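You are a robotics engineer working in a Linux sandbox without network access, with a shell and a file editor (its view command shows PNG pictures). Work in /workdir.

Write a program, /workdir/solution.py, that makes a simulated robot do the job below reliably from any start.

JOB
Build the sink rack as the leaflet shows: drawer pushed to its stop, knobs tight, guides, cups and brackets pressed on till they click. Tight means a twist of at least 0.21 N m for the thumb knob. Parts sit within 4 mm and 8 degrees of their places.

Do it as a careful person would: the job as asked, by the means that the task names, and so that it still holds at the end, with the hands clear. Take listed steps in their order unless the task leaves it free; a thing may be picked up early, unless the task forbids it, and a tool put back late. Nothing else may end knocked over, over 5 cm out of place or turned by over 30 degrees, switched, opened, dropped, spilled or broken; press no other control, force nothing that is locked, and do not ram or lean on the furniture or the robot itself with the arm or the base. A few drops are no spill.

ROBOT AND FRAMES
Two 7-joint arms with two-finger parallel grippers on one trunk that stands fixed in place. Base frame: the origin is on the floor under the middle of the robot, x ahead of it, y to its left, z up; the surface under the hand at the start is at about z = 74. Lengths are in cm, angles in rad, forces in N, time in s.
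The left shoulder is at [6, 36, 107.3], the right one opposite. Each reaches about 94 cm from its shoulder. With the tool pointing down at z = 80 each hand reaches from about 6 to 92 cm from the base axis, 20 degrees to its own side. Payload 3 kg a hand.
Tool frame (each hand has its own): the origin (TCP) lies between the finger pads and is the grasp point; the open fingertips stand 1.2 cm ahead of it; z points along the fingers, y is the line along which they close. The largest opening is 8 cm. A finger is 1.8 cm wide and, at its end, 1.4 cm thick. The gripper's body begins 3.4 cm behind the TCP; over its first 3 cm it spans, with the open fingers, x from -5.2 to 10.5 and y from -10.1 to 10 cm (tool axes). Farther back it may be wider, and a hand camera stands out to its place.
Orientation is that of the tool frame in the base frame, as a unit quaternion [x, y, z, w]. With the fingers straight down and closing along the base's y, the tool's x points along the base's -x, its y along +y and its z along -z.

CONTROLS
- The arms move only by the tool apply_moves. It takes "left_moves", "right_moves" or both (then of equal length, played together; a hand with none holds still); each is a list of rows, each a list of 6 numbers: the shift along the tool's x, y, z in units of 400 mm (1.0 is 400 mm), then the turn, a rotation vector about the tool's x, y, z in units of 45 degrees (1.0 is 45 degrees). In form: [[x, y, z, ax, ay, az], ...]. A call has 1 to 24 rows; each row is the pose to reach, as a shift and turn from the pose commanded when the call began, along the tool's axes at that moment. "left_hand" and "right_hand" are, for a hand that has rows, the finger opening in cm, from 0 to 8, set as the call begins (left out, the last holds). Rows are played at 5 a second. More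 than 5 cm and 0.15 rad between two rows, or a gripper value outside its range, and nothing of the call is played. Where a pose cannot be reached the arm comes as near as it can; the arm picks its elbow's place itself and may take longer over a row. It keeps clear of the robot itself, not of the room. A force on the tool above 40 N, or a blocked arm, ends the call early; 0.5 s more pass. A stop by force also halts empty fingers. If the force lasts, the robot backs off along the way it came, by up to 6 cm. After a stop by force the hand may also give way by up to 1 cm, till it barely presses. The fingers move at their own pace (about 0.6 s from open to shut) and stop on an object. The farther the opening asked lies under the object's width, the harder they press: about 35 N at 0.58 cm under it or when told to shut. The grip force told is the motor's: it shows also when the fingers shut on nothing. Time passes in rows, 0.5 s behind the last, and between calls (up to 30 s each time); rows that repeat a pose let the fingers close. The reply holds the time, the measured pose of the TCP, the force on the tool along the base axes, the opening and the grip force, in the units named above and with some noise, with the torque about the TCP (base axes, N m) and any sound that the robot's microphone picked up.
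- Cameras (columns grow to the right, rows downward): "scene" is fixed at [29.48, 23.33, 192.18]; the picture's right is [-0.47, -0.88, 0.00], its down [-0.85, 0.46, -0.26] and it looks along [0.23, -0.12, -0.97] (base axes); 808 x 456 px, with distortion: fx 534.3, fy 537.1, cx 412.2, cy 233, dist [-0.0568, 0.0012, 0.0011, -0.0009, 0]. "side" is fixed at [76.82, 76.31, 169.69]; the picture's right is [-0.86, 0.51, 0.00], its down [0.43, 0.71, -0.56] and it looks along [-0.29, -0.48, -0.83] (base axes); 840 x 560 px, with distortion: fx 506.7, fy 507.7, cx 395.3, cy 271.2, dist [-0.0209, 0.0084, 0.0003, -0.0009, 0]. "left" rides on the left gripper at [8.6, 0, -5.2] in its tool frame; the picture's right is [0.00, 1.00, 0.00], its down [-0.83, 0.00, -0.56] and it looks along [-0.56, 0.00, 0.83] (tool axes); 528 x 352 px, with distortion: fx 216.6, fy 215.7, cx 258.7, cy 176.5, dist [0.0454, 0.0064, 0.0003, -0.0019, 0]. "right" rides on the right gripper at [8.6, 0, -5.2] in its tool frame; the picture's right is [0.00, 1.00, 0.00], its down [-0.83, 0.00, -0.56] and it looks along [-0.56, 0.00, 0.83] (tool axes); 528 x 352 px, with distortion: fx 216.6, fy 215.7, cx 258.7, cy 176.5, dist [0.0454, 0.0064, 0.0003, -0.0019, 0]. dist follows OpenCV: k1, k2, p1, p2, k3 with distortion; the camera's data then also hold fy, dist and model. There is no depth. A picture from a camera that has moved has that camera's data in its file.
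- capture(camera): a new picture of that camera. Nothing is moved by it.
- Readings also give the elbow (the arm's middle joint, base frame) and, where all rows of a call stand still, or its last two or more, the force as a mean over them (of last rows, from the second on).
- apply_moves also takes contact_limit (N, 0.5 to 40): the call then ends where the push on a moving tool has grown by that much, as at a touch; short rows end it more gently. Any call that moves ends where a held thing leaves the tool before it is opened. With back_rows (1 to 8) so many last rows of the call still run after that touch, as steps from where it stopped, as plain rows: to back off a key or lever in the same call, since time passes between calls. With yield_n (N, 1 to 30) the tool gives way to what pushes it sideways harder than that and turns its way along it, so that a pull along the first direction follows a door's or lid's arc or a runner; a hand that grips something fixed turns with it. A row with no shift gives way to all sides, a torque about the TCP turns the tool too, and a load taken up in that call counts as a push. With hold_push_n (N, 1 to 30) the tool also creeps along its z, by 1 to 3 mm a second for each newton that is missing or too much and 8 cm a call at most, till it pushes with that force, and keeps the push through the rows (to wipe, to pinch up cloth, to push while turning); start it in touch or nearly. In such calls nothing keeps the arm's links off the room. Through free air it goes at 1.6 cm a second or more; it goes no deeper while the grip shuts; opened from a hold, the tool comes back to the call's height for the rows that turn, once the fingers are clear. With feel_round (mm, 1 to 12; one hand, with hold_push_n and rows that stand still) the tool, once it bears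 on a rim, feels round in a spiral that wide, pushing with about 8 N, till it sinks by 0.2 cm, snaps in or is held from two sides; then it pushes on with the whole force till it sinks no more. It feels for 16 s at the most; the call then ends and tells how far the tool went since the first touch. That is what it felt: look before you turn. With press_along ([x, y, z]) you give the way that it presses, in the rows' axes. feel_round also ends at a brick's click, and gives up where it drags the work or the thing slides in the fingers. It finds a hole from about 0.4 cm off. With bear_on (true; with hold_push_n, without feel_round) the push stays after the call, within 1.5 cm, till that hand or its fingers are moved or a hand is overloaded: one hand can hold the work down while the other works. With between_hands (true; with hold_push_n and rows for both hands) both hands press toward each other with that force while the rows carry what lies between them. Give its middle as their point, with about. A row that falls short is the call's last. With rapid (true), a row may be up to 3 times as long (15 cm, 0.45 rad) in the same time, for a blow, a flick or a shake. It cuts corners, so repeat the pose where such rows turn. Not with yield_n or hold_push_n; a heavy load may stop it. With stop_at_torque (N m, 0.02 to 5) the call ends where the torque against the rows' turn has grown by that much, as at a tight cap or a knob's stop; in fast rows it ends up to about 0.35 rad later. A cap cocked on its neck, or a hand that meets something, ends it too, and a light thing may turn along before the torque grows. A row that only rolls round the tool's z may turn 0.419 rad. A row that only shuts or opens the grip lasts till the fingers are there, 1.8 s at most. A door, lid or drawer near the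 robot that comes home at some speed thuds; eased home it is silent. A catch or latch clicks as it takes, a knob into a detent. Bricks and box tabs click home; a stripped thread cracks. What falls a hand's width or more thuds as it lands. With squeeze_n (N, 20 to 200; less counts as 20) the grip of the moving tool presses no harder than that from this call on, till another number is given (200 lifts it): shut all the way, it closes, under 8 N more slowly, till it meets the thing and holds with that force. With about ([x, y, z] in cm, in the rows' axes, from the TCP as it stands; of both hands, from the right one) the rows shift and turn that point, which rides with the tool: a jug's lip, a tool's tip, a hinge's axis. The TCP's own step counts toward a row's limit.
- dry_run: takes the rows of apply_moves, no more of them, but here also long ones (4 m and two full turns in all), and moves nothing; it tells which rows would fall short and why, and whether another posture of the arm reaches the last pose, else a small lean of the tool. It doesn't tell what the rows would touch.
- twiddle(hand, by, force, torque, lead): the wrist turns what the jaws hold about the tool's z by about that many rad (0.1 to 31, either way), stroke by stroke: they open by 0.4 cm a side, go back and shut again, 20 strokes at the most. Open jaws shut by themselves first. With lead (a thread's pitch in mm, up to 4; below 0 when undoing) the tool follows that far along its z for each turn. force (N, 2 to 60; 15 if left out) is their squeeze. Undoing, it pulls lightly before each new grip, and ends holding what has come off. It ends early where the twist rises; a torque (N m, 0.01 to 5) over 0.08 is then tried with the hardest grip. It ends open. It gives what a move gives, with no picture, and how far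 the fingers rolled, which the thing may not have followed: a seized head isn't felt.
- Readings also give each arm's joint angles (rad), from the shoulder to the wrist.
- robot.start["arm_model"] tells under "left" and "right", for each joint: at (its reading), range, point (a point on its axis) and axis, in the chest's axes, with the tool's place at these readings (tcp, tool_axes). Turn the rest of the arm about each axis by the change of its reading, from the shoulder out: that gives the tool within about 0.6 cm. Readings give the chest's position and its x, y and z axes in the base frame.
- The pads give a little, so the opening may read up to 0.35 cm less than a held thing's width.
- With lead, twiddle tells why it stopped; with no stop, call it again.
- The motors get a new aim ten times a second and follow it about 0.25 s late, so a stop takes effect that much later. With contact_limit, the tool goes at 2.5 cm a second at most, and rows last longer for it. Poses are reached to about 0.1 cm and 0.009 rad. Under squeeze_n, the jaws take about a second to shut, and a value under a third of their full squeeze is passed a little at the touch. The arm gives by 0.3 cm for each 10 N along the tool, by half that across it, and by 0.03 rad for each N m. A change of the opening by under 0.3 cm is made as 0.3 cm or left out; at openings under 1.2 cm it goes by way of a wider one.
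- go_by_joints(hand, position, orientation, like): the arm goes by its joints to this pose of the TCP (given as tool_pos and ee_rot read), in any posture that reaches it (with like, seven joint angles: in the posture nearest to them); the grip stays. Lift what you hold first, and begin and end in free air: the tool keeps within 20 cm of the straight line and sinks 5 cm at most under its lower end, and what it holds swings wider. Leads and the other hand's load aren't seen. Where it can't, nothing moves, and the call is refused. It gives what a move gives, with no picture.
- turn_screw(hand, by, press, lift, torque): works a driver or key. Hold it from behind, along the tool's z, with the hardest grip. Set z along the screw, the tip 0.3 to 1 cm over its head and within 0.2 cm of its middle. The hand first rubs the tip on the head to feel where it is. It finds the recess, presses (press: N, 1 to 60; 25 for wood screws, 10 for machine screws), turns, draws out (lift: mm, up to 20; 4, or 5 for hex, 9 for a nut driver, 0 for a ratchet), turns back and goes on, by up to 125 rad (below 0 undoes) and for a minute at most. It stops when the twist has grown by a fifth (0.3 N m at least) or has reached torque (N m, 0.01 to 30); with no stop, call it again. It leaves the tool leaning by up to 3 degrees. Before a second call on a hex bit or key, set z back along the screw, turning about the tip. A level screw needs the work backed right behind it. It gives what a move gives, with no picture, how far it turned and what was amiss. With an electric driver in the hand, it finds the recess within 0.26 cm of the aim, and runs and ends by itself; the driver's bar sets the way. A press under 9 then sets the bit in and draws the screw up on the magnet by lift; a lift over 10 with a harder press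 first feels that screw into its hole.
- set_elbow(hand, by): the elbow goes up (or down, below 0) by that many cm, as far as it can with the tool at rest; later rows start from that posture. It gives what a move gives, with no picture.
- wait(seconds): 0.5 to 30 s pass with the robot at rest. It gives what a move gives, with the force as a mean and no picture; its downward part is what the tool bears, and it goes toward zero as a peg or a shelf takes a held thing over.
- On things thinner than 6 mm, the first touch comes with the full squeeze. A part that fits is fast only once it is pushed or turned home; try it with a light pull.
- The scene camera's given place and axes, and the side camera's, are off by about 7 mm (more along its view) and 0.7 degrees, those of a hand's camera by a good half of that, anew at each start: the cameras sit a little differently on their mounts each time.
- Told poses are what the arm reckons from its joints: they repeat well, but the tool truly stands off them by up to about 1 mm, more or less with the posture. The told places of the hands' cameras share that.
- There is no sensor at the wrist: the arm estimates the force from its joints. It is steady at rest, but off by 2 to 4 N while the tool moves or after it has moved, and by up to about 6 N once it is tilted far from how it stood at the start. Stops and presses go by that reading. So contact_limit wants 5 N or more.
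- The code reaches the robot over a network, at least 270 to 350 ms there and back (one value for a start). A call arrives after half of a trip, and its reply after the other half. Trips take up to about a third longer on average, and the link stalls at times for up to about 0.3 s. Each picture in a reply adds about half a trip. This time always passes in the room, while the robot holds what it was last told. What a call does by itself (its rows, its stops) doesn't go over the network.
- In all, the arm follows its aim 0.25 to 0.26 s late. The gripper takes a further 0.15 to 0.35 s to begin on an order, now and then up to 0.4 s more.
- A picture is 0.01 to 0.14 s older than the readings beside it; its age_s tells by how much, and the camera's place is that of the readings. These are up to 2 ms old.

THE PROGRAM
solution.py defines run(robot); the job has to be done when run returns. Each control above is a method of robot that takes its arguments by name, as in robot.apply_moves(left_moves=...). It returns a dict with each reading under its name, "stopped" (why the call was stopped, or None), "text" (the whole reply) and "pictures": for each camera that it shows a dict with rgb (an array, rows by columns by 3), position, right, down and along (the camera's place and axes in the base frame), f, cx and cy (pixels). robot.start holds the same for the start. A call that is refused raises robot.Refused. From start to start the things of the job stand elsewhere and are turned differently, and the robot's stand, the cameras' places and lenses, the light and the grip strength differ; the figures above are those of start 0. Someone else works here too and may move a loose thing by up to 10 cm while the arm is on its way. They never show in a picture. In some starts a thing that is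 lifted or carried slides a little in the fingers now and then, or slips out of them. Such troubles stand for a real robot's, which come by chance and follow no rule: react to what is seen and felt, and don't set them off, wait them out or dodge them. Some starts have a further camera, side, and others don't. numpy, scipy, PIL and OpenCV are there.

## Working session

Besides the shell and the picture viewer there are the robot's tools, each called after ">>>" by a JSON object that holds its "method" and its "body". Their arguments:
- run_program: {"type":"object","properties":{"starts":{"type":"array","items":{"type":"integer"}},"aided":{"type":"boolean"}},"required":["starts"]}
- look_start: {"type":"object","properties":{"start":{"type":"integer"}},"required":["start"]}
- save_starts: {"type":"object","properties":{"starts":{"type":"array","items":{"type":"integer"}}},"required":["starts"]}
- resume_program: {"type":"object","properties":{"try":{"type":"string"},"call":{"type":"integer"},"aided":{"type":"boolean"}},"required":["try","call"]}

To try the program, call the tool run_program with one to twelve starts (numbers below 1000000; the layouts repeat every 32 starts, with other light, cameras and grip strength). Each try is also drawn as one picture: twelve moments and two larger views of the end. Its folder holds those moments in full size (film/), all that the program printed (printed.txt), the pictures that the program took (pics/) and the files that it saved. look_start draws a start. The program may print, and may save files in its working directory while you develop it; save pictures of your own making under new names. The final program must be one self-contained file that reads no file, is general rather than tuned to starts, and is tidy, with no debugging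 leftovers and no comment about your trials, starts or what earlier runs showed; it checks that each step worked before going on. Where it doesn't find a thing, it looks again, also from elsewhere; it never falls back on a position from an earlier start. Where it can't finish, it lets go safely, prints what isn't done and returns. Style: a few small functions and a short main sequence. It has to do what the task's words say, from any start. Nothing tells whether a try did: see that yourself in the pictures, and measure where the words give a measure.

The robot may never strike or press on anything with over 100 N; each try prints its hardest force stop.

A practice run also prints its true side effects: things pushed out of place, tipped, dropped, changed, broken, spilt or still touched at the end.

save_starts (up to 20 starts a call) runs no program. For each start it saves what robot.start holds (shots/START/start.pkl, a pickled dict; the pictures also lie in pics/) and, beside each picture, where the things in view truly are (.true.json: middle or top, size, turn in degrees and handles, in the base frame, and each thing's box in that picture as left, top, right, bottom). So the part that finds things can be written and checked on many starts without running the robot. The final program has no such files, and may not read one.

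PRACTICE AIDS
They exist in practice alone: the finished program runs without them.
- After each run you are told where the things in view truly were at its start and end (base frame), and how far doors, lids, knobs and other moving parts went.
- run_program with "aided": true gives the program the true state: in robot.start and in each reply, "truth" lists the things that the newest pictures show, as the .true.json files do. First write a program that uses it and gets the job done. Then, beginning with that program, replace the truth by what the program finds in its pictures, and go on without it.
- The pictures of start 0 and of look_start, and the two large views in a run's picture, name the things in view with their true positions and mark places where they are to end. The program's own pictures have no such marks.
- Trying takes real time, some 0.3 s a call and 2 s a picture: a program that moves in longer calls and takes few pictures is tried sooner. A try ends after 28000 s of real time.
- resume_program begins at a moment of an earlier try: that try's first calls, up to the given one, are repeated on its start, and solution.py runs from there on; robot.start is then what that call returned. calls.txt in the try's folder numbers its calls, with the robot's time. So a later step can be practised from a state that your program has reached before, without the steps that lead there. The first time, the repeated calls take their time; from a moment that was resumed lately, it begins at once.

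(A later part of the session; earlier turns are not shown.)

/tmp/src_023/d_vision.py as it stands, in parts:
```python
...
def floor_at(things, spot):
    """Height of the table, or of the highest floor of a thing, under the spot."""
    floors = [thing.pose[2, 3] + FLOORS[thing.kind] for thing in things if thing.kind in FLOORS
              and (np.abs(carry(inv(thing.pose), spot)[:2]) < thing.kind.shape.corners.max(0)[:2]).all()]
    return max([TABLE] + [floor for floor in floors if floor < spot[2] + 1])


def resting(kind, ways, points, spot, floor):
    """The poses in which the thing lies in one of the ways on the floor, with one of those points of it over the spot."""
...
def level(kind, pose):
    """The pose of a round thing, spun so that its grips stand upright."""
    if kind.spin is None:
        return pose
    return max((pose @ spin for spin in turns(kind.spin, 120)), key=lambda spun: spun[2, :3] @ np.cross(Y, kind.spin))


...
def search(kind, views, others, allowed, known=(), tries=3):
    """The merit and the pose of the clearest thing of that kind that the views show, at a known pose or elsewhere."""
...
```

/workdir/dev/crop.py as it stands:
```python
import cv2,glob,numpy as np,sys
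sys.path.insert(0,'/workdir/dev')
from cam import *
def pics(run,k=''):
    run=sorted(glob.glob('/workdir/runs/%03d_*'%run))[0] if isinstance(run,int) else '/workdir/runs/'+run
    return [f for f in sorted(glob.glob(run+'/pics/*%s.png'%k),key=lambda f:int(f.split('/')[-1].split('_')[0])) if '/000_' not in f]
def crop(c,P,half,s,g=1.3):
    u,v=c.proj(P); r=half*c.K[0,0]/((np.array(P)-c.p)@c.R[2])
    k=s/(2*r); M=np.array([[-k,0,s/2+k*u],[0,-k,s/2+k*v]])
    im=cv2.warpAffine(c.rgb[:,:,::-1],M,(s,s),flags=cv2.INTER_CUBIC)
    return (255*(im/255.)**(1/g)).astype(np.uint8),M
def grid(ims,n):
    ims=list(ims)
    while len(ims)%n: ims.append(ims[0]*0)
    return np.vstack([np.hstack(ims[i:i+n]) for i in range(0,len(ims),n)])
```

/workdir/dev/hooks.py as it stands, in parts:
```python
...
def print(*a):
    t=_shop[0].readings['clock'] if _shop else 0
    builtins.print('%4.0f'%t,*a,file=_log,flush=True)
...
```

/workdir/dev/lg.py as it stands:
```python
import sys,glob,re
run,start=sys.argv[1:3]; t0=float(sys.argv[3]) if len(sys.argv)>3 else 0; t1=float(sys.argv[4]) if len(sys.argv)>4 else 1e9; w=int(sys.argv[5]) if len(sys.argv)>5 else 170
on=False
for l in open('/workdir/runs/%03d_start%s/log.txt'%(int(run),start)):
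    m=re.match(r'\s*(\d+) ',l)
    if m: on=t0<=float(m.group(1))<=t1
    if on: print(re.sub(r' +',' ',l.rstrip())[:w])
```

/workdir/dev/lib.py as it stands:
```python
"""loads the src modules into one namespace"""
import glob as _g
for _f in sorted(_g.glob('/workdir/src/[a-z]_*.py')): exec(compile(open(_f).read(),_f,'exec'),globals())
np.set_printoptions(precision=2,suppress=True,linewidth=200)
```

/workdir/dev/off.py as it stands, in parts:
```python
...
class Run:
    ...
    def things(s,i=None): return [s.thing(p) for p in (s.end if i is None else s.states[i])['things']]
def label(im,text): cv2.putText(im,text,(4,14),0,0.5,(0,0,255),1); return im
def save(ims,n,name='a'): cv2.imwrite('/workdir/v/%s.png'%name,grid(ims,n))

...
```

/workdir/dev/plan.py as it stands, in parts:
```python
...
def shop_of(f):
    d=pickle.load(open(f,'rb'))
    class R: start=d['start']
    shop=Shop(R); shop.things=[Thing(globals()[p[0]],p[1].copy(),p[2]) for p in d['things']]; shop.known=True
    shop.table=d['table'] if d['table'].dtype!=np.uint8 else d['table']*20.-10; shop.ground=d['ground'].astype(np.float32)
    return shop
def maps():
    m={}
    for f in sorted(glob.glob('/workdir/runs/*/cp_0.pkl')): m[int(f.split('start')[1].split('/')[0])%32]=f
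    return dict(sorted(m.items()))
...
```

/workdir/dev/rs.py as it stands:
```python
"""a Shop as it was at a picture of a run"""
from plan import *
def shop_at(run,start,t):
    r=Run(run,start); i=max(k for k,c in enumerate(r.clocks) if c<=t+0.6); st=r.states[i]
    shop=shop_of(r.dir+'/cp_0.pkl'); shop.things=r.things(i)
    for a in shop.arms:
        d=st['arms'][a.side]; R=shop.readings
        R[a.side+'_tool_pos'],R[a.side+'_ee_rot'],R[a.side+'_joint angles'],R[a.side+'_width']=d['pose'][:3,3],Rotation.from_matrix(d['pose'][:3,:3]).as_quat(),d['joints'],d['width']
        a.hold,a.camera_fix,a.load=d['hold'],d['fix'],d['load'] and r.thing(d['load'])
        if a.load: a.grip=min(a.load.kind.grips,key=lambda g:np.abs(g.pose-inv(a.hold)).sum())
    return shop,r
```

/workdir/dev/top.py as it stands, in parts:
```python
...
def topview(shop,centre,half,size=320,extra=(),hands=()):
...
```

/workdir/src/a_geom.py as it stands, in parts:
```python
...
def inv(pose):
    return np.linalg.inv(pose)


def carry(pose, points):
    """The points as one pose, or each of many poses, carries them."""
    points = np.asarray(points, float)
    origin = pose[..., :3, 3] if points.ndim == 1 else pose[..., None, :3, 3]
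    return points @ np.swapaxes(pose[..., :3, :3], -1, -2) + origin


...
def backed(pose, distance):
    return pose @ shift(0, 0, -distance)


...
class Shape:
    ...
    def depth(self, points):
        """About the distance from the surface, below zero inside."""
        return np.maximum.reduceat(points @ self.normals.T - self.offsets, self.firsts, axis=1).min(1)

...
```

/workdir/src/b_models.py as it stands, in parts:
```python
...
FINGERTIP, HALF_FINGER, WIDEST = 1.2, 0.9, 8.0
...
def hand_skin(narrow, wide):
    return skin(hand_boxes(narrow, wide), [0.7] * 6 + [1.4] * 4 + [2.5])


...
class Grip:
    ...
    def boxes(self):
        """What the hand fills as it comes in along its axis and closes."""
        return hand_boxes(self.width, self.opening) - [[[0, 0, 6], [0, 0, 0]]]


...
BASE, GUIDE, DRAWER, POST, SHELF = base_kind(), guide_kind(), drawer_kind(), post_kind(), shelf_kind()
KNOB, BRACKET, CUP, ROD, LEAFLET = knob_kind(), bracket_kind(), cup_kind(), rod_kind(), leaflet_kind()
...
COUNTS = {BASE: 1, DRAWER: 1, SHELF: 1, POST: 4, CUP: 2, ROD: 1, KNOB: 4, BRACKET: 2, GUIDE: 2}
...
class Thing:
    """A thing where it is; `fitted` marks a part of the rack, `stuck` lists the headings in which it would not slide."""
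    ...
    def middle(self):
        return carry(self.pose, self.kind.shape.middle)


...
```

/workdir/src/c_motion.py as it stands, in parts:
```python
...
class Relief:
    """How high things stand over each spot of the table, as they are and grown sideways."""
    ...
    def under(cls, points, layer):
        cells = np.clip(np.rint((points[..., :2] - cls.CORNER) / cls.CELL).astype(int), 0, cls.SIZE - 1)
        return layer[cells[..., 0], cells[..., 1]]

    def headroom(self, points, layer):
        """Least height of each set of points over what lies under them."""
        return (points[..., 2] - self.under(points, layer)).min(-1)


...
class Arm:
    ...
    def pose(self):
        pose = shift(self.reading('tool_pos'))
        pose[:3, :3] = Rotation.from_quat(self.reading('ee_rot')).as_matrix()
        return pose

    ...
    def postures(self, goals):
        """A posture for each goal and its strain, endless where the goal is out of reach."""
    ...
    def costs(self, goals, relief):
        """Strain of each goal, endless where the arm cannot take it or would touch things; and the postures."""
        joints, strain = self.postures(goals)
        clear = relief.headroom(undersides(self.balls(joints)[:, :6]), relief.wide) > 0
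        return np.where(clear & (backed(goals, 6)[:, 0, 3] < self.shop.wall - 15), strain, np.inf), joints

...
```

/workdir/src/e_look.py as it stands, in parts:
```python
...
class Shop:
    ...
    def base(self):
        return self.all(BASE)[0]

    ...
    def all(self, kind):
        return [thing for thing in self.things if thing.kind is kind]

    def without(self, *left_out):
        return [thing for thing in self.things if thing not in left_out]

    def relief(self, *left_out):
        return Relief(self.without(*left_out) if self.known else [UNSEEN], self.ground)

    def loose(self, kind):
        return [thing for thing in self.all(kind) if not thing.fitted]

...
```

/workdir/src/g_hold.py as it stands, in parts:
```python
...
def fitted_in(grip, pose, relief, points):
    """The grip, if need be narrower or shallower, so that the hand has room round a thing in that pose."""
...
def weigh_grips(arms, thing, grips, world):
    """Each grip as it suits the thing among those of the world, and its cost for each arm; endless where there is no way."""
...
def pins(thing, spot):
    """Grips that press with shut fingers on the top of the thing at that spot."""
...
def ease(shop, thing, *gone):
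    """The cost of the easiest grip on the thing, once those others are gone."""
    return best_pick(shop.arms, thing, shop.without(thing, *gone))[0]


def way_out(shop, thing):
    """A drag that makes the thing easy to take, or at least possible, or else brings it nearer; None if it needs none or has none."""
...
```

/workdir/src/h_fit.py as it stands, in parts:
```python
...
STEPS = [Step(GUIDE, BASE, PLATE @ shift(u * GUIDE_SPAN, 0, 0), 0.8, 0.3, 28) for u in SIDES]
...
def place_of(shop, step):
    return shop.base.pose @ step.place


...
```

View /workdir/v/a.png

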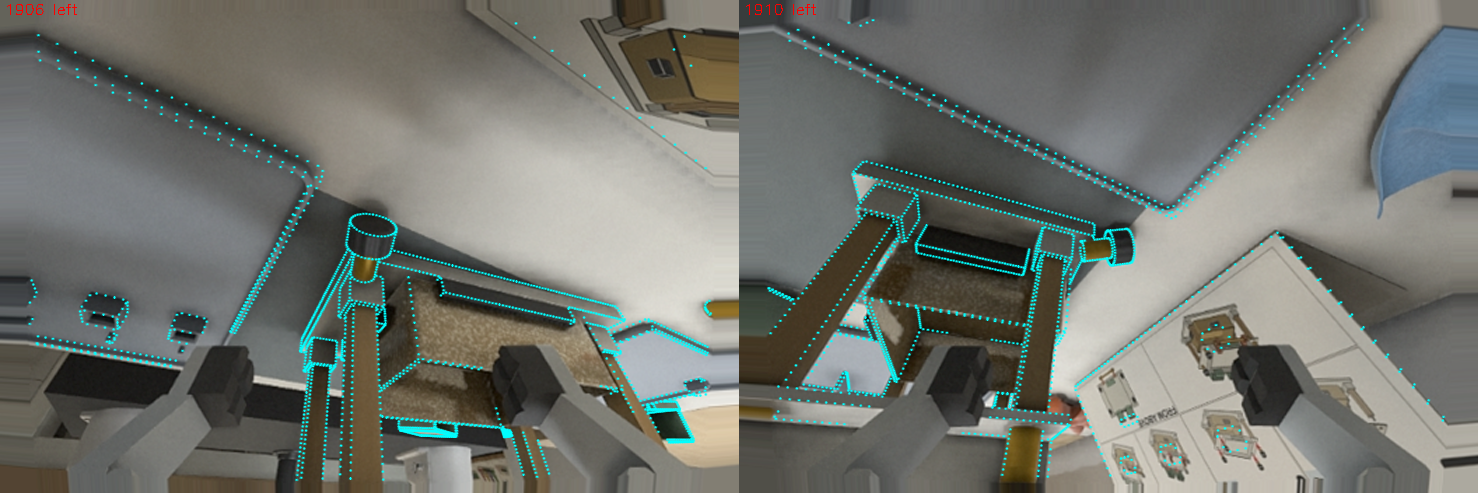

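```bash
cd /workdir && cat > dev/t46.py <<'E'
from rs import *
from top import topview
shop,r=shop_at(24,46,1910)
k=shop.loose(KNOB)[0]; print(k.pose.round(2), shop.base.pose.round(2), shop.wall)
others=shop.without(k); relief=Relief(others,shop.ground)
for name,grips in (('grips',KNOB.grips),('pins',pins(k,k.middle))):
    tools=k.pose@np.array([g.pose for g in grips]); up=tools[:,2,2]<-0.6
    front=relief.headroom(carry(backed(tools,6),hand_skin(WIDEST,WIDEST)[::2]),relief.near)
    c=[np.maximum(*(a.costs(backed(tools,w),relief)[0] for w in (0,6))) for a in shop.arms]
    p=[a.postures(tools)[1] for a in shop.arms]
    pts=np.vstack([carry(o.pose,o.kind.shape.points) for o in others]); pts=pts[np.argsort(np.linalg.norm(pts-k.middle,axis=1))[:2500]]
    print(name)
    for i in np.flatnonzero(up):
        if front[i]>-3: print(i,grips[i].width,tools[i][:3,2].round(2),tools[i][:3,0].round(1),'front',front[i].round(1),'ik',[x[i].round(1) for x in p],'cost',[x[i].round(1) for x in c],round(fitted_in(grips[i],k.pose,relief,pts).cost,1))
save([topview(shop,k.middle,30,600)],1)
E
cd dev && python t46.py | sed 's/np.float64//g' | cut -c1-150 | head -70
```

```text
[[ 0.27  0.33  0.91 66.63]
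 [ 0.08 -0.94  0.32 24.37]
 [ 0.96 -0.01 -0.28 76.32]
 [ 0.    0.    0.    1.  ]] [[ 0.16  0.99 -0.   61.13]
 [-0.99  0.16 -0.   11.69]
 [-0.    0.    1.   74.01]
 [ 0.    0.    0.    1.  ]] 104.8
grips
16 2.8 [-0.27 -0.08 -0.96] [ 0.9  0.3 -0.3] front 4.4 ik [(0.0), (inf)] cost [(0.0), (inf)] inf
17 2.8 [-0.37  0.29 -0.88] [ 0.9  0.3 -0.3] front 1.4 ik [(0.0), (inf)] cost [(inf), (inf)] inf
18 2.8 [-0.42  0.61 -0.67] [ 0.9  0.3 -0.3] front -2.2 ik [(0.1), (inf)] cost [(inf), (inf)] inf
30 2.8 [ 0.04 -0.72 -0.69] [ 0.9  0.3 -0.3] front 0.5 ik [(0.4), (inf)] cost [(0.7), (inf)] inf
31 2.8 [-0.12 -0.43 -0.89] [ 0.9  0.3 -0.3] front 3.9 ik [(0.1), (inf)] cost [(0.1), (inf)] inf
32 2.8 [-0.27 -0.08 -0.96] [-0.9 -0.3  0.3] front -1.6 ik [(0.0), (inf)] cost [(0.0), (inf)] inf
46 2.8 [ 0.04 -0.72 -0.69] [-0.9 -0.3  0.3] front -0.3 ik [(0.2), (inf)] cost [(0.2), (inf)] inf
47 2.8 [-0.12 -0.43 -0.89] [-0.9 -0.3  0.3] front 3.9 ik [(0.1), (inf)] cost [(0.1), (inf)] inf
62 2.8 [ 0.28 -0.62 -0.74] [ 0.9  0.5 -0.1] front 1.3 ik [(0.7), (inf)] cost [(0.7), (inf)] inf
64 2.8 [-0.02  0.01 -1.  ] [-0.9 -0.3  0. ] front -2.9 ik [(0.0), (inf)] cost [(inf), (inf)] inf
78 2.8 [ 0.28 -0.62 -0.74] [-0.9 -0.5  0.1] front 0.8 ik [(0.4), (inf)] cost [(0.4), (inf)] inf
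79 2.8 [ 0.12 -0.34 -0.93] [-0.9 -0.4  0. ] front -1.7 ik [(0.1), (inf)] cost [(0.1), (inf)] inf
112 2.8 [-0.49 -0.16 -0.86] [ 0.8  0.3 -0.5] front -2.3 ik [(0.0), (inf)] cost [(0.0), (inf)] inf
127 2.8 [-0.35 -0.5  -0.79] [ 0.8  0.2 -0.5] front -0.2 ik [(0.0), (inf)] cost [(0.0), (inf)] inf
128 2.8 [-0.49 -0.16 -0.86] [-0.8 -0.3  0.5] front -1.5 ik [(0.0), (inf)] cost [(0.0), (inf)] inf
129 2.8 [-0.59  0.2  -0.78] [-0.8 -0.4  0.5] front -1.7 ik [(0.4), (inf)] cost [(inf), (inf)] inf
143 2.8 [-0.35 -0.5  -0.79] [-0.8 -0.2  0.5] front 3.0 ik [(0.1), (inf)] cost [(0.1), (inf)] inf
160 2.8 [-0.68 -0.23 -0.69] [-0.7 -0.2  0.7] front -2.9 ik [(inf), (inf)] cost [(inf), (inf)] inf
175 2.8 [-0.56 -0.54 -0.63] [-0.7 -0.1  0.7] front 1.8 ik [(0.1), (inf)] cost [(inf), (inf)] inf
190 1.6 [ 0.04 -0.72 -0.69] [ 0.9  0.3 -0.3] front 1.1 ik [(0.6), (inf)] cost [(0.8), (inf)] inf
191 1.6 [-0.12 -0.43 -0.89] [ 0.9  0.3 -0.3] front 4.5 ik [(0.1), (inf)] cost [(0.1), (inf)] inf
192 1.6 [-0.27 -0.08 -0.96] [-0.9 -0.3  0.3] front -1.4 ik [(0.0), (inf)] cost [(0.0), (inf)] inf
206 1.6 [ 0.04 -0.72 -0.69] [-0.9 -0.3  0.3] front 0.3 ik [(0.3), (inf)] cost [(0.3), (inf)] inf
207 1.6 [-0.12 -0.43 -0.89] [-0.9 -0.3  0.3] front 2.5 ik [(0.1), (inf)] cost [(0.1), (inf)] inf
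222 1.6 [ 0.28 -0.62 -0.74] [ 0.9  0.5 -0.1] front -0.4 ik [(0.9), (inf)] cost [(0.9), (inf)] inf
238 1.6 [ 0.28 -0.62 -0.74] [-0.9 -0.5  0.1] front -0.4 ik [(0.4), (inf)] cost [(0.4), (inf)] inf
270 3.76 [ 0.04 -0.72 -0.69] [-0.4  0.6 -0.7] front 1.2 ik [(0.2), (inf)] cost [(0.2), (inf)] inf
286 3.76 [ 0.04 -0.72 -0.69] [ 0.4 -0.6  0.7] front 2.9 ik [(0.3), (inf)] cost [(0.3), (inf)] inf
301 3.76 [ 0.05 -0.73 -0.68] [-0.4  0.6 -0.7] front 1.1 ik [(0.2), (inf)] cost [(0.2), (inf)] inf
302 3.76 [-0.12 -0.44 -0.89] [-0.4  0.8 -0.4] front -0.8 ik [(0.1), (inf)] cost [(0.1), (inf)] inf
317 3.76 [ 0.05 -0.73 -0.68] [ 0.4 -0.6  0.7] front 2.9 ik [(0.3), (inf)] cost [(0.3), (inf)] inf
335 3.76 [ 0.04 -0.72 -0.69] [-0.4  0.6 -0.7] front 1.6 ik [(0.2), (inf)] cost [(0.2), (inf)] inf
351 3.76 [ 0.04 -0.72 -0.69] [ 0.4 -0.6  0.7] front 3.2 ik [(0.3), (inf)] cost [(0.3), (inf)] inf
pins
8 0 [ 0.19 -0.54 -0.82] [-0.3  0.8 -0.6] front 6.5 ik [(0.2), (inf)] cost [(0.2), (inf)] inf
9 0 [ 0.19 -0.54 -0.82] [ 0.3 -0.8  0.6] front -0.7 ik [(0.3), (inf)] cost [(0.3), (inf)] inf
22 0 [-0.34  0.06 -0.94] [-0.9  0.2  0.3] front -2.7 ik [(0.0), (inf)] cost [(0.0), (inf)] inf
24 0 [-0.56  0.11 -0.82] [-0.8  0.2  0.6] front 1.4 ik [(0.0), (inf)] cost [(0.7), (inf)] inf
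25 0 [-0.56  0.11 -0.82] [ 0.8 -0.2 -0.6] front 0.4 ik [(0.0), (inf)] cost [(0.7), (inf)] inf
32 0 [-0.32 -0.11 -0.94] [-0.9 -0.3  0.3] front 1.9 ik [(0.0), (inf)] cost [(0.0), (inf)] inf
33 0 [-0.32 -0.11 -0.94] [ 0.9  0.3 -0.3] front 1.9 ik [(0.0), (inf)] cost [(0.0), (inf)] inf
34 0 [-0.54 -0.19 -0.82] [-0.8 -0.3  0.6] front 1.4 ik [(0.0), (inf)] cost [(0.0), (inf)] inf
35 0 [-0.54 -0.19 -0.82] [ 0.8  0.3 -0.6] front 0.8 ik [(0.0), (inf)] cost [(0.0), (inf)] inf
42 0 [-0.22 -0.26 -0.94] [-0.6 -0.7  0.3] front -1.6 ik [(0.0), (inf)] cost [(0.0), (inf)] inf
43 0 [-0.22 -0.26 -0.94] [ 0.6  0.7 -0.3] front 1.9 ik [(0.0), (inf)] cost [(0.0), (inf)] inf
44 0 [-0.38 -0.43 -0.82] [-0.5 -0.6  0.6] front 1.4 ik [(0.0), (inf)] cost [(0.0), (inf)] inf
45 0 [-0.38 -0.43 -0.82] [ 0.5  0.6 -0.6] front 6.9 ik [(0.0), (inf)] cost [(0.0), (inf)] inf
52 0 [-0.06 -0.34 -0.94] [-0.2 -0.9  0.3] front -2.0 ik [(0.1), (inf)] cost [(0.1), (inf)] inf
53 0 [-0.06 -0.34 -0.94] [ 0.2  0.9 -0.3] front -1.9 ik [(0.0), (inf)] cost [(0.0), (inf)] inf
54 0 [-0.11 -0.56 -0.82] [-0.2 -0.8  0.6] front 0.0 ik [(0.1), (inf)] cost [(0.1), (inf)] inf
55 0 [-0.11 -0.56 -0.82] [ 0.2  0.8 -0.6] front 6.5 ik [(0.1), (inf)] cost [(0.1), (inf)] inf
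```

View /workdir/v/a.png

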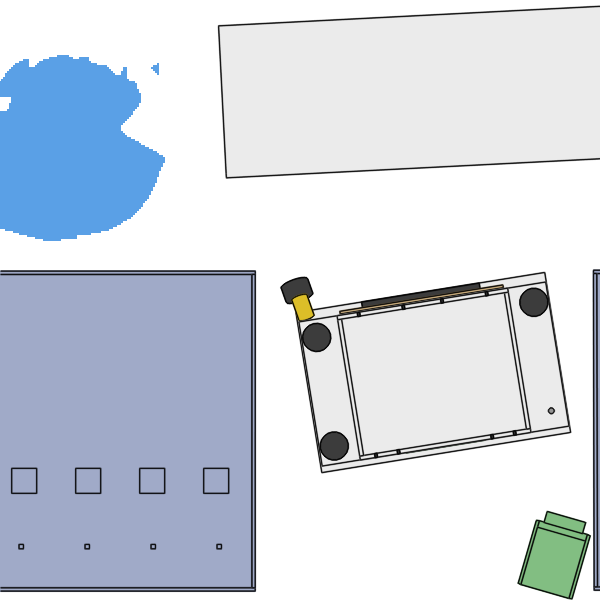

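```bash
cd /workdir && cat >> dev/t46.py <<'E'
print('----')
print([(t.kind.name,t.middle.round(1).tolist(),t.fitted) for t in shop.things])
for g in (KNOB.grips[31],KNOB.grips[16],KNOB.grips[143],pins(k,k.middle)[45],pins(k,k.middle)[34]):
    tool=k.pose@g.pose; S=carry(tool,hand_skin(g.width,g.opening)); h=S[:,2]-Relief.under(S,relief.top)
    P=carry(inv(backed(tool,.25)),pts); b=g.boxes(); d=np.maximum(b[:,None,0]-P,P-b[:,None,1]).max(2); i,j=np.unravel_index(d.argmin(),d.shape)
    print(g.give,'head',h.min().round(2),S[h.argmin()].round(1),carry(inv(tool),S[h.argmin()]).round(1),'room',d.min().round(2),i,pts[j].round(1),P[j].round(1))
E
cd dev && python t46.py | sed 's/np.float64//g' | sed -n '/----/,$p'
```

```text
----
[('base', [61.1, 11.7, 75.9], True), ('leaflet', [89.3, 11.8, 87.7], False), ('tray', [55.4, -17.9, 75.6], False), ('tray', [55.3, 43.0, 75.0], False), ('cup', [55.6, -37.0, 76.4], False), ('cup', [43.0, -0.6, 76.5], False), ('rod', [74.3, -13.1, 74.7], False), ('bracket', [68.7, -36.9, 74.8], False), ('bracket', [36.5, -27.2, 74.8], False), ('guide', [59.6, 20.5, 76.0], True), ('guide', [62.4, 2.9, 76.0], True), ('drawer', [61.3, 11.7, 78.4], True), ('post', [64.7, 23.4, 82.5], True), ('post', [68.2, 1.7, 82.4], True), ('post', [53.8, 21.6, 82.4], True), ('post', [57.3, -0.1, 82.4], True), ('shelf', [61.0, 11.6, 89.5], True), ('knob', [68.3, 25.0, 75.8], False), ('knob', [64.6, 23.4, 90.2], True), ('knob', [68.2, 1.6, 90.2], True), ('knob', [53.8, 21.6, 90.2], True)]
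0.45 head -10.51 [65.3 24.6 81.6] [-5.7  1.1 -4.4] room -0.17 4 [68.8 29.5 75. ] [ 0.9 -3.9 -0.9]
0.45 head -10.61 [65.9 22.8 81.5] [-5.7  1.2 -4.4] room 0.13 9 [65.3 24.3 81.8] [-5.8 -0.4 -4.5]
0.45 head -7.45 [64.9 24.1 84.7] [ 8.6 -2.5 -4.6] room -0.22 1 [68.8 29.5 75. ] [-0.6  3.9 -0.9]
0.15 head -2.92 [66.1 24.1 85.4] [-5.7 -1.2 -4.4] room 0.45 9 [65.3 24.3 85.7] [-6.1 -1.8 -4.2]
0.15 head -5.56 [65.1 23.9 86.5] [ 7.4 -0.  -4.6] room -2.11 8 [65.4 23.5 89.4] [ 8.9 -0.4 -6.8]
```

```bash
cd /workdir && python - <<'E'
import glob,re,collections
for f in sorted(glob.glob('runs/02[34]_start*/log.txt')):
    step=None; out=collections.defaultdict(list)
    for l in open(f):
        m=re.search(r'CHECKPOINT (\d+)',l)
        if m: step=int(m.group(1))
        m=re.search(r'press ([\d.]+) (\{.*?\})(.*)',l)
        if m and step in (0,1,12,13,14,15): out[step].append(('f' if 'feel' in m.group(2) else '')+str(int(float(m.group(1))))+('*' if 'snap' in m.group(3) else ''))
        if 'press home' in l: out[step].append('H')
    print(f[5:16],'  '.join('%d:%s'%(k,','.join(v)) for k,v in out.items()))
E
for s in 66 68 37 42 45 49 50 51; do echo == $s; grep -v "CHECKPOINT\|inspect\|gather\|  held\|  rack\|  touch\|  height\|  press\|  clasp\|  front\|  shift\|  options\|  meeting\|pick \|check \|  twiddle\|  knob\|snap\|torque asked\|left 5\|right 5\|sank and bears\|push in\|put down" runs/024_start$s/log.txt | cut -c1-150 | uniq -c -f1 | head -24; done
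```

```text
023_start33 0:7,14,28*  1:7,14*  2:H,H  12:15,30*  13:15*  14:15,30*  15:15,30*
023_start35 0:14*  1:f14*  2:H,H  12:15,30*  13:15*  14:15,30*  15:15,30*
023_start36 0:14*  1:f14,14*  12:H,H
023_start37 0:14,28*,H,30  1:7,f14*  10:H,H
023_start38 0:f14*  1:14*  12:15,30*  13:15,30*  14:15,30*
023_start39 0:14*  1:14*  12:15,30*  13:15,30*  14:15,30*  15:15,30*
023_start40 0:14,28*  1:14*  12:15*  13:15*  14:15,30*  15:15,30*
023_start41 0:7,14*  1:14*  12:15,30*  13:15,30*  14:15,30*  15:15,30*
023_start43 0:f14*  1:14*  12:15*  13:15,30*  14:15,30*  15:15*
023_start44 0:14,28*  1:7,7,7,7,7,7,7,7,7,7,f14*  12:15,30*  13:15*  14:15,30,H,30,H,30,H,30,H,H,15,30*  15:15,30*
023_start59 0:14*  1:14,28*  12:15*  13:15*  14:15,30*  15:15,30*
023_start61 0:14*  1:14*  12:15,30*  13:15,30*  14:15,30*  15:15,30*
024_start37 0:14*  1:f14*  12:15,30*  13:15,30*  14:15,30*  15:15,30*
024_start42 0:14,28*  1:f14*  12:15*  13:7,15*  14:15,30*  15:15,30*
024_start45 0:14*  1:14*  12:15,30*  13:15,30*  14:15,30*  15:15,30*
024_start46 0:14*  1:14*  12:15,30*  13:15,30*  14:15,30*  15:15,30*
024_start47 0:14*  1:14*  12:15,30,15,30,15,30*
024_start49 0:14*  1:14*  12:15,30*  13:15*  14:15,30*  15:15,30*
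024_start50 0:7,f14*  1:7,14,28*  12:15,30*  13:15,30*  14:15,30*  15:15,30,15,30*
024_start51 0:f14,14,28,H,30*  1:14*  12:15,30*  13:15*  14:15,30*  15:15,30*
024_start64 
024_start66 0:14*  1:f14*  12:15*  13:15,30*  14:15,30*  15:15,30*
024_start68 0:14*  1:f14*  12:15,30*  13:15*  14:15,30*  15:15,30*
024_start70 0:14,28*  1:f14*  12:15*  13:15,30*  14:15,30*
== 66
      1  769 the post has left the left hand
      1  781 find rack 3 1.38 1.38 [0.06 0.02]
      1  845 the other arm is in the way
      1  941 drag post [72.6 23.1 74.8] [ 8.7 -2.3  0. ] [ 0.03 -0.34 -0.94]
      1  969 drag post [80.7 20.8 74.8] [1.9 0.5 0. ] [-0. -0. -1.]
      1 1116 the other arm is in the way
      1 2761 secure True 6 0
      1 2767 failed [] cpu 172 MB 247
== 68
      1  386 find rack 3 0.18 1.15 [5.38 0.23]
      1  944 the other arm is in the way
      1 2681 secure True 6 0
      1 2687 failed [] cpu 164 MB 244
== 37
      3  902 the other arm is in the way
      1 2640 secure True 6 0
      1 2648 failed [] cpu 175 MB 226
== 42
      2  982 the other arm is in the way
      1 2281 drag bracket [ 45.7 -24.3  75.1] [-1.4  1.4  0. ] [-0. -0. -1.]
      1 2680 secure True 6 0
      1 2687 failed [] cpu 166 MB 246
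== 45
      1 1135 the other arm is in the way
      1 2880 secure True 6 0
      1 2886 failed [] cpu 238 MB 247
== 49
      6  926 the other arm is in the way
      1 1538 STOP 603 stopped in row 1 (left hand): the force on the tool passed its limit at 40 N (the readings are from after the stop); the commanded pose 
      1 2710 secure True 6 0
      1 2719 failed [] cpu 160 MB 246
== 50
      1  390 drag guide [69.3 -6.9 74.5] [-1.   1.7  0. ] [ 0.  0. -1.]
      1  560 drag guide [ 68.8 -37.   74.5] [1.4 1.4 0. ] [ 0. -0. -1.]
      1  719 the drawer has left the right hand
      1  734 find rack 3 1.13 1.13 [0.08 0.34]
      1 1122 the other arm is in the way
      1 2106 the robot refused: it found no way there; nothing moved
      1 2119 find rack 3 1.29 1.29 [0.12 0.05]
      1 2627 the other arm is in the way
      1 2967 the robot refused: it found no way there; nothing moved
      6 2967 the other arm is in the way
      1 3044 secure True 6 0
      1 3050 failed [] cpu 186 MB 245
== 51
      1  365 the robot refused: it found no way there; nothing moved
      1  615 press home guide left 0.0 [ 0.  -0.   3.2]
      2 1067 the other arm is in the way
      1 1699 the left hand did not get hold of the knob
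      1 1718 find rack 3 1.22 1.22 [0.03 0.14]
      1 2986 secure True 6 0
      1 3001 failed [] cpu 209 MB 260
```

```bash
cd /workdir && cat dev/sim.py dev/off.py | head -150
```

```text
"""plays the planner on saved maps, with the motions faked"""
from plan import *
import lib; g=vars(lib); LOG=[]
def f_scrut(shop,thing): return []
def f_pick(shop,thing,views,to_go=0):
    cost,arm,grip=best_pick(shop.arms,thing,shop.things,to_go)
    if np.isinf(cost): raise Trouble('NO WAY %s %s'%(thing.kind.name,thing.middle.round(1)))
    if grip.cost>4.5 or cost>14: LOG.append('%s%s w%.1f c%.0f/%.0f'%(thing.kind.name,thing.middle[:2].round(),grip.width,grip.cost,cost))
    shop.things.remove(thing); arm.load,arm.grip,arm.hold=thing,grip,inv(grip.pose); return arm
def f_draw(thing,views,arm,pin,way):
    LOG.append('DRAG %s%s by %s'%(thing.kind.name,thing.middle[:2].round(),way[:2].round())); arm.shop.move(thing,laid_flat(Thing(thing.kind,shift(way)@thing.pose),arm.shop.without(thing))[0].pose)
_goal=[None]
def f_travel(self,goal,*a): _goal[0]=goal
def f_creep(arm,goal,*a): return False
def f_let(arm):
    t,arm.load=arm.load,None; m=t.middle; t.pose=raised(_goal[0],-2.5)@arm.hold; arm.shop.things.append(t); LOG.append('aside %s%s>%s'%(t.kind.name,m[:2].round(),t.middle[:2].round()))
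def f_mount(shop,step):
    place=place_of(shop,step)
    if not shop.loose(step.kind): LOG.append('-'+step.kind.name); shop.things.append(Thing(step.kind,place,True)); return
    tg=costs_to_go(shop,step.kind,place,shop.things)
    if np.isinf(tg).all(): raise Trouble('NOPLACE')
    arm=take(shop,shop.loose(step.kind),tg); t,arm.load=arm.load,None; t.pose,t.fitted=place,True; shop.things.append(t)
Arm.travel=f_travel; Arm.withdraw=lambda *a:None
g.update(scrutinise=f_scrut,pick_up=f_pick,drag=f_draw,creep=f_creep,let_go=f_let,mount=f_mount,find_rack=lambda *a:None,recover=lambda *a:None,print=lambda *a:LOG.append('!'+str(a[0])) if '!'+str(a[0]) not in LOG else None)
def go(s,f):
    shop=shop_of(f); LOG.clear(); t=time.process_time()
    for x in list(shop.things):
        if x.middle[0]>105: shop.things.remove(x)
        elif x.kind in COUNTS and not x.fitted:
            fl,a=laid_flat(x,shop.without(x))
            if a<6 and abs(fl.middle[2]-x.middle[2])<.3: x.pose=fl.pose
    for k,step in enumerate(STEPS):
        if not persist(shop,step):
            LOG.append('FAILED %d'%k); [shop.things.remove(x) for x in shop.loose(step.kind)[:1]]; shop.things.append(Thing(step.kind,place_of(shop,step),True))
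    print(s,'(%.0fs)'%(time.process_time()-t),'; '.join(LOG).replace('.]',']').replace('. ',' ').replace('[ ','['),flush=True)
if __name__=='__main__':
    M=maps()
    for s in ([int(a) for a in sys.argv[1:]] or M): go(s,M[s])
"""offline views from saved pictures"""
from lib import *
import json,glob,time,pickle
from crop import pics,grid
class FakeArm:
    def __init__(s,side): s.side=side; s.camera_fix=SAME; s.width=8.0; s.other=s; s.pose=SAME; s.load=None
class Far: load=None; width=8.0; pose=shift(0,0,300)
def load_views(files,width=8.0):
    arms={k:FakeArm(k) for k in('left','right')}; out=[]
    for f in files:
        d=json.load(open(f[:-4]+'.json')); d['rgb']=cv2.imread(f)[:,:,::-1]; a=arms['left' if 'left' in f.split('/')[-1] else 'right']; a.width=width
        a.pose=frame(d['position'],d['along'],np.array(d['down']))@inv(MOUNT); a.other=Far; v=View(a,d); v.name=f; out.append(v)
    return out
def truth(s): 
    T={}
    for f in glob.glob(f'/workdir/shots/{s%32}/pics/*.true.json'):
        for t in json.load(open(f))['things']: T[(t['name'],tuple(t['centre']))]=t
    return list(T.values())
def draw(view,things,s=1.0,g=1.2,mask=False):
    im=cv2.resize(view.rgb[:,:,::-1],None,fx=s,fy=s,interpolation=cv2.INTER_CUBIC); im=(255*(im/255.)**(1/g)).astype(np.uint8)
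    if mask: im[cv2.resize(view.free,im.shape[1::-1])==0,2]=160
    for t in things:
        sh=t.kind.shape; i=sh.seen_from(carry(inv(t.pose),view.pose[:3,3])); P=carry(t.pose,sh.points[i]); P=P[view.shows(P)]
        P=P[~view.hidden(P,[o for o in things if o is not t])]
        for u in (view.pixels(P)+0.5)*s-0.5: cv2.circle(im,(int(u[0]*16),int(u[1]*16)),10,(255,255,0),-1,cv2.LINE_AA,4)
    return im
def zoom(view,things,centre,half,size=400,g=1.3):
    u=view.pixels(np.array(centre,float)); r=half*216/max(3,carry(inv(view.pose),centre)[2]); s=size/2/r
    M=np.array([[s,0,size/2-s*u[0]],[0,s,size/2-s*u[1]]]); im=cv2.warpAffine(view.rgb[:,:,::-1],M,(size,size),flags=cv2.INTER_CUBIC); im=(255*(im/255.)**(1/g)).astype(np.uint8)
    for t in things:
        sh=t.kind.shape; i=sh.seen_from(carry(inv(t.pose),view.pose[:3,3])); P=carry(t.pose,sh.points[i]); P=P[view.shows(P)]
        P=P[~view.hidden(P,[o for o in things if o is not t])]
        for u in view.pixels(P)@M[:,:2].T+M[:,2]: cv2.circle(im,(int(u[0]*16),int(u[1]*16)),14,(255,255,0),-1,cv2.LINE_AA,4)
    return im
class Run:
    """views and states of a try"""
    def __init__(s,run,start=None):
        s.dir=glob.glob('/workdir/runs/%03d_start%s*'%(run,'' if start is None else start))[0] if start is None else '/workdir/runs/%03d_start%d'%(run,start)
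        s.states=[]; f=open(s.dir+'/states.pkl','rb')
        try:
            while 1: s.states.append(pickle.load(f))
        except EOFError: pass
        s.files=[p for p in sorted(glob.glob(s.dir+'/pics/*.png'),key=lambda f:int(f.split('/')[-1].split('_')[0])) if '/000_' not in p][-len(s.states):]
        s.arms={k:FakeArm(k) for k in('left','right')}; s.arms['left'].other=s.arms['right']; s.arms['right'].other=s.arms['left']
        s.calls=[t['calls'] for t in s.states]; s.clocks=[t['clock'] for t in s.states]
        try: s.end=pickle.load(open(s.dir+'/end.pkl','rb'))
        except Exception: s.end=s.states[-1]
    def view(s,i,fix=None):
        st=s.states[i]
        for k,a in s.arms.items():
            d=st['arms'][k]; a.pose,a.width,a.hold=d['pose'],d['width'],d['hold']; a.load=d['load'] and s.thing(d['load']); a.camera_fix=s.end['arms'][k]['fix']
        d=json.load(open(s.files[i][:-4]+'.json')); d['rgb']=cv2.imread(s.files[i])[:,:,::-1]; v=View(s.arms[st['side']],d); v.i=i; v.clock=st['clock']; return v
    def at(s,t0,t1=None): return [s.view(i) for i,c in enumerate(s.clocks) if t0<=c<=(t1 or t0+1)]
    def before(s,t,n): return [s.view(i) for i in [i for i,c in enumerate(s.clocks) if c<=t+0.6][-n:]]
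    def thing(s,p): return Thing(globals()[p[0]],p[1].copy(),p[2])
    def things(s,i=None): return [s.thing(p) for p in (s.end if i is None else s.states[i])['things']]
def label(im,text): cv2.putText(im,text,(4,14),0,0.5,(0,0,255),1); return im
def save(ims,n,name='a'): cv2.imwrite('/workdir/v/%s.png'%name,grid(ims,n))

def held(r,i):
    """the loads as known just after picture i"""
    st=r.states[i]; nx=r.states[min(i+1,len(r.states)-1)]; out=[]
    for k,d in st['arms'].items():
        if d['load']: out.append(Thing(globals()[d['load'][0]],d['pose']@(nx['arms'][k]['hold'] if nx['arms'][k]['load'] else d['hold'])))
    return out
def show(run,start,t0,t1,n=3,s=1.0,name='a',model=True,step=1):
    r=Run(run,start); ims=[]
    for v in r.at(t0,t1)[::step]:
        ims.append(label(draw(v,(r.things(min(v.i+1,len(r.states)-1))+held(r,v.i)) if model else [],s),'%d %s'%(v.clock,v.arm.side)))
    save(ims,n,name); return r
```

```bash
cd /workdir && python dev/lg.py 24 49 1490 1560 150; awk '$2>1524 && $2<1545' runs/024_start49/trace.txt | cut -c1-200; echo; python dev/lg.py 24 51 1680 1720 150; echo;  python dev/lg.py 24 50 2080 2125 150; awk '$2>2092 && $2<2112' runs/024_start50/trace.txt | cut -c1-200
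```

```text
1503 STOP 586 the twist at the wrist rose to the torque asked for
1503 twiddle fingers rolled: 0.716 | strokes: 2 | stopped: the twist at the wrist rose to the torque asked for [-0.01 0.01 -0.01] [0.6 1.2 0.1] 4.23 [
1510 rack 2 0.44 [ 0. -0. -0.02 0.06 -0. 0.17]
1510 check knob 0.97 2 [ 0.09 -0.01 -0.06 0.61 1.17 0.84] 0.15 1.3
1512 CHECKPOINT 10 592
1520 inspect knob [50.8 50.7 75.8] 2 0.98 [0.1 1.1]
1520 pick knob [50.8 50.7 75.8] left [0.6 0. 3.1] 2.8 0.7 10.1 2.7 0.14 [ 0. -0. -1.]
1530 front 0.94
1530 shift [0.02 0.16]
1538 STOP 603 stopped in row 1 (left hand): the force on the tool passed its limit at 40 N (the readings are from after the stop); the commanded pose 
1539 clasp left 2.8 2.64 40.7 [-0.4 -1. 0.9] -0.04
1542 held left 1 2.64 [0.59 0.46] [-0.11 -0.02 -0.05 0.1 0.14 0.36]
1542 options left inf 7.2 247
1542 meeting 45 5.3 [ 68. -6. 102.] [[0.33, -0.4, -0.85], [-0.1, 0.88, -0.46]]
1557 held left 2 2.61 [0.46 0.46] [-0.07 0.03 -0.1 -0.1 -0.59 -0.29]
597 1527.5 apply_moves left 21 [50.82, 49.59, 82.09] [-0.4, 0.916, -0.014, -0.022] [-0.087, 0.283, -0.19, 2.468, 0.206, 0.443, 0.363] [-0.7, 0.8, 0.5] 8.0
598 1529.7 apply_moves left 7 [50.94, 49.57, 82.38] [0.733, -0.681, 0.003, 0.001] [0.096, 0.284, -0.349, 2.492, 0.267, 0.393, 1.155] [0.4, -2.1, 0.3] 8.0
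600 1531.9 apply_moves left 3 [50.95, 49.47, 79.08] [0.733, -0.681, -0.002, -0.001] [0.061, 0.38, -0.295, 2.47, 0.335, 0.325, 1.112] [-0.5, -1.6, 1.8] 4.21
601 1534.0 apply_moves left 6 [50.94, 49.5, 76.94] [0.735, -0.678, 0.003, 0.0] [0.012, 0.442, -0.237, 2.452, 0.394, 0.278, 1.066] [-0.7, -0.3, 2.0] 4.21
602 1536.4 apply_moves left 8 [50.89, 49.46, 76.21] [0.735, -0.678, 0.003, 0.0] [0.0, 0.463, -0.222, 2.445, 0.407, 0.262, 1.058] [-1.0, -1.7, 1.7] 4.21
603 1537.8 apply_moves left 3 [50.92, 49.47, 76.32] [0.734, -0.679, 0.001, 0.004] [0.003, 0.459, -0.227, 2.442, 0.4, 0.279, 1.059] [-0.2, -1.0, 1.3] 2.64
604 1539.3 apply_moves left 3 [50.92, 49.48, 76.33] [0.733, -0.68, 0.001, 0.005] [0.003, 0.459, -0.227, 2.442, 0.4, 0.279, 1.058] [-0.4, -1.0, 0.9] 2.64
605 1541.1 apply_moves left 5 [50.96, 49.42, 78.79] [0.733, -0.68, 0.001, 0.005] [0.045, 0.387, -0.279, 2.463, 0.353, 0.33, 1.096] [-0.2, -0.2, 0.0] 2.64
606 1542.4 apply_moves left 2 [50.92, 49.44, 81.83] [0.733, -0.68, 0.001, 0.005] [0.094, 0.3, -0.344, 2.484, 0.281, 0.394, 1.148] [-0.4, -0.3, -2.1] 2.64

1683 front 1.03
1683 shift [0.02 0.03]
1695 clasp left 2.8 2.97 39.5 [-1.3 -1.5 0. ] -0.24
1699 the left hand did not get hold of the knob
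1718 find rack 3 1.22 1.22 [0.03 0.14]
1718 rack 3 0.59 [ 0.01 -0.02 -0.07 -0.16 -0.01 -0.01]

2083 front 0.8
2083 shift [0.06 0.8 ]
2090 clasp left 3.76 3.76 41.0 [ 1.2 -1. 0.4] 0.04
2093 held left 1 3.76 [0.53 0.52] [-0.01 -0.03 -0.04 0.37 0.02 0.27]
2093 options left inf 10.0 105
2093 meeting 29 7.2 [ 69. -16. 95.] [[-0.02, -0.92, -0.4], [0.44, 0.89, 0.1]]
2106 the robot refused: it found no way there; nothing moved
2119 find rack 3 1.29 1.29 [0.12 0.05]
2119 rack 3 0.62 [ 0. -0.01 -0. -0.16 -0.04 0.02]
2119 options left inf 10.0 105
2119 meeting 36 7.8 [ 64. -20. 106.] [[-0.08, -0.9, -0.42], [-0.13, 0.99, -0.05]]
753 2092.6 apply_moves left 2 [40.77, 13.88, 81.12] [0.498, 0.845, -0.102, 0.166] [-0.298, 0.447, 0.553, 2.44, -2.295, -0.101, 1.424] [1.3, -0.9, 0.3] 3.76
755 2097.4 apply_moves right 16 [64.11, -28.41, 92.41] [0.358, 0.571, 0.735, -0.079] [-0.026, 0.55, -0.199, 2.182, 1.887, 1.642, -0.473] [1.6, 0.4, -3.5] 8.0
756 2098.5 apply_moves left 1 [40.8, 13.87, 81.12] [0.498, 0.845, -0.102, 0.166] [-0.3, 0.447, 0.555, 2.438, -2.295, -0.101, 1.422] [-0.1, -0.6, 0.6] 3.76
757 2102.6 apply_moves right 16 [40.06, -52.25, 112.02] [0.001, 1.0, 0.004, -0.003] [-0.243, -0.569, -0.175, 2.485, -0.094, 1.227, -0.356] [-0.1, -0.4, -0.7] 8.0
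758 2106.5 apply_moves left 8 [40.63, 13.86, 115.98] [0.499, 0.844, -0.101, 0.166] [-1.581, 1.051, 2.318, 2.524, -0.709, 1.117, 0.056] [2.1, -0.3, 0.8] 3.76
759 2106.5 go_by_joints left 0 [40.63, 13.86, 115.98] [0.499, 0.844, -0.101, 0.166] [-1.581, 1.051, 2.318, 2.524, -0.709, 1.117, 0.056] [2.1, -0.3, 0.8] 3.76
760 2111.3 apply_moves right 16 [44.8, -3.2, 105.97] [-0.26, 0.964, 0.013, 0.05] [0.195, -0.176, 0.496, 2.304, 0.087, 0.894, 0.112] [0.8, -0.1, -1.4] 8.0
```

```bash
cd /workdir && cat > dev/mc.py <<'E'
"""how many things dropped near the rack the planner can take"""
from plan import *
from top import topview
rng=np.random.default_rng(int(sys.argv[3]) if len(sys.argv)>3 else 0)
kind=globals()[sys.argv[1].upper()]; N=int(sys.argv[2]); M=maps()
upto={GUIDE:1,POST:5,KNOB:10,BRACKET:13,CUP:15,ROD:16}[kind]
res=[]; ims=[]
for n in range(N):
    s=rng.choice(list(M)); shop=shop_of(M[s]); shop.things=[t for t in shop.things if t.kind not in COUNTS or t.kind is BASE]
    shop.things+=[Thing(st.kind,place_of(shop,st),True) for st in STEPS[:upto]]
    while 1:
        uv=rng.uniform((-18,-14),(18,14)); top=rng.random()<.15
        spot=carry(shop.base.pose,np.r_[uv,17 if top else 1.5]); fl=floor_at(shop.things,spot)
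        if top and fl<80: continue
        poses=resting(kind,[kind.rests[0] if kind is not POST and rng.random()<.6 else kind.rests[rng.integers(len(kind.rests))] if kind is not POST else kind.rests[1]],kind.shape.middle,spot,fl)
        t=Thing(kind,poses[rng.integers(len(poses))]); t.pose=level(kind,t.pose); P=carry(t.pose,kind.shape.points)
        if min(o.kind.shape.depth(carry(inv(o.pose),P)).min() for o in shop.things)>-0.03 and not (shop.all(DRAWER) and fl>74.5 and fl<80 and abs(uv[0])<8.3 and abs(uv[1])<6.5) and not (74.5<fl<80 and upto>7 and rng.random()<.8): break
    shop.things.append(t); c=ease(shop,t); how='grip' if c<np.inf else 'drag' if way_out(shop,t) else 'NO'
    res.append(how)
    if how=='NO':
        print(s,uv.round(1),round(fl,1),'pins',np.isfinite(weigh_grips(shop.arms,t,pins(t,t.middle),shop.things)[1]).sum(),flush=True)
        ims.append(label(topview(shop,shop.base.middle,26,260),'%d'%s))
print(kind.name,{k:res.count(k) for k in set(res)}); ims and save(ims[:15],5,'mc_'+kind.name)
E
cd dev && (time python mc.py knob 50 > /tmp/mc1.txt) 2>&1 | grep real & cd /workdir/dev && python mc.py bracket 50 > /tmp/mc2.txt; wait; cat /tmp/mc1.txt /tmp/mc2.txt
```

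```text
real	0m17.400s
27 [11.3 11.6] 74.0 pins 0
22 [-0.5 10.9] 74.0 pins 0
18 [-5.9 -9.8] 74.0 pins 0
27 [12.5 -9.9] 74.0 pins 0
30 [-5.6 13.9] 74.0 pins 0
28 [  0.8 -11.5] 74.0 pins 0
0 [ 9.8 13.4] 74.0 pins 0
6 [-15.4  -0. ] 74.0 pins 1
12 [-3.8 10.5] 74.0 pins 0
29 [ 10.4 -11.4] 74.0 pins 0
23 [-0.4 13.7] 74.0 pins 0
25 [-15.7   9.4] 74.0 pins 1
20 [11.3 13.9] 74.0 pins 0
10 [-6.1 12.4] 74.0 pins 0
23 [-15.3  -7.1] 74.0 pins 0
13 [-16.5  -8.6] 74.0 pins 6
27 [11.9 -9.2] 74.0 pins 0
27 [ 2.7 13.5] 74.0 pins 0
28 [-15.3   1.4] 74.0 pins 1
20 [-0.6 14. ] 74.0 pins 0
8 [10.1 10.3] 74.0 pins 0
11 [ 8.  -9.9] 74.0 pins 0
15 [-6.6 10.9] 74.0 pins 0
11 [-11.8   9.8] 74.0 pins 0
12 [8.4 9.7] 74.0 pins 1
knob {'drag': 12, 'NO': 25, 'grip': 13}
27 [11.3 11.6] 74.0 pins 0
22 [-0.5 10.9] 74.0 pins 0
18 [-5.9 -9.8] 74.0 pins 0
7 [-14.2   3.6] 74.0 pins 0
15 [13.1 13.5] 74.0 pins 0
29 [-9.3 10.9] 74.0 pins 1
24 [-5.6 13.9] 74.0 pins 0
8 [14.8  1.7] 74.0 pins 0
0 [ 9.8 13.4] 74.0 pins 0
6 [-3.8 10.5] 74.0 pins 0
24 [-11.4  13. ] 74.0 pins 1
20 [11.3 13.9] 74.0 pins 0
10 [-6.1 12.4] 74.0 pins 0
23 [-15.3  -7.1] 74.0 pins 0
23 [-14.9  -2.1] 74.0 pins 1
20 [-12.1  10.6] 74.0 pins 0
6 [13.5 12.4] 74.0 pins 0
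19 [10.1 10.3] 74.0 pins 0
11 [-7.9 12. ] 74.0 pins 0
19 [-6.4 12. ] 74.0 pins 0
9 [  3.1 -10.8] 74.0 pins 0
10 [15.1 -5.9] 74.0 pins 0
19 [-2.2 13.9] 74.0 pins 0
28 [ 9.7 12.3] 74.0 pins 0
15 [-7.5 13.1] 74.0 pins 0
bracket {'NO': 25, 'drag': 15, 'grip': 10}
```

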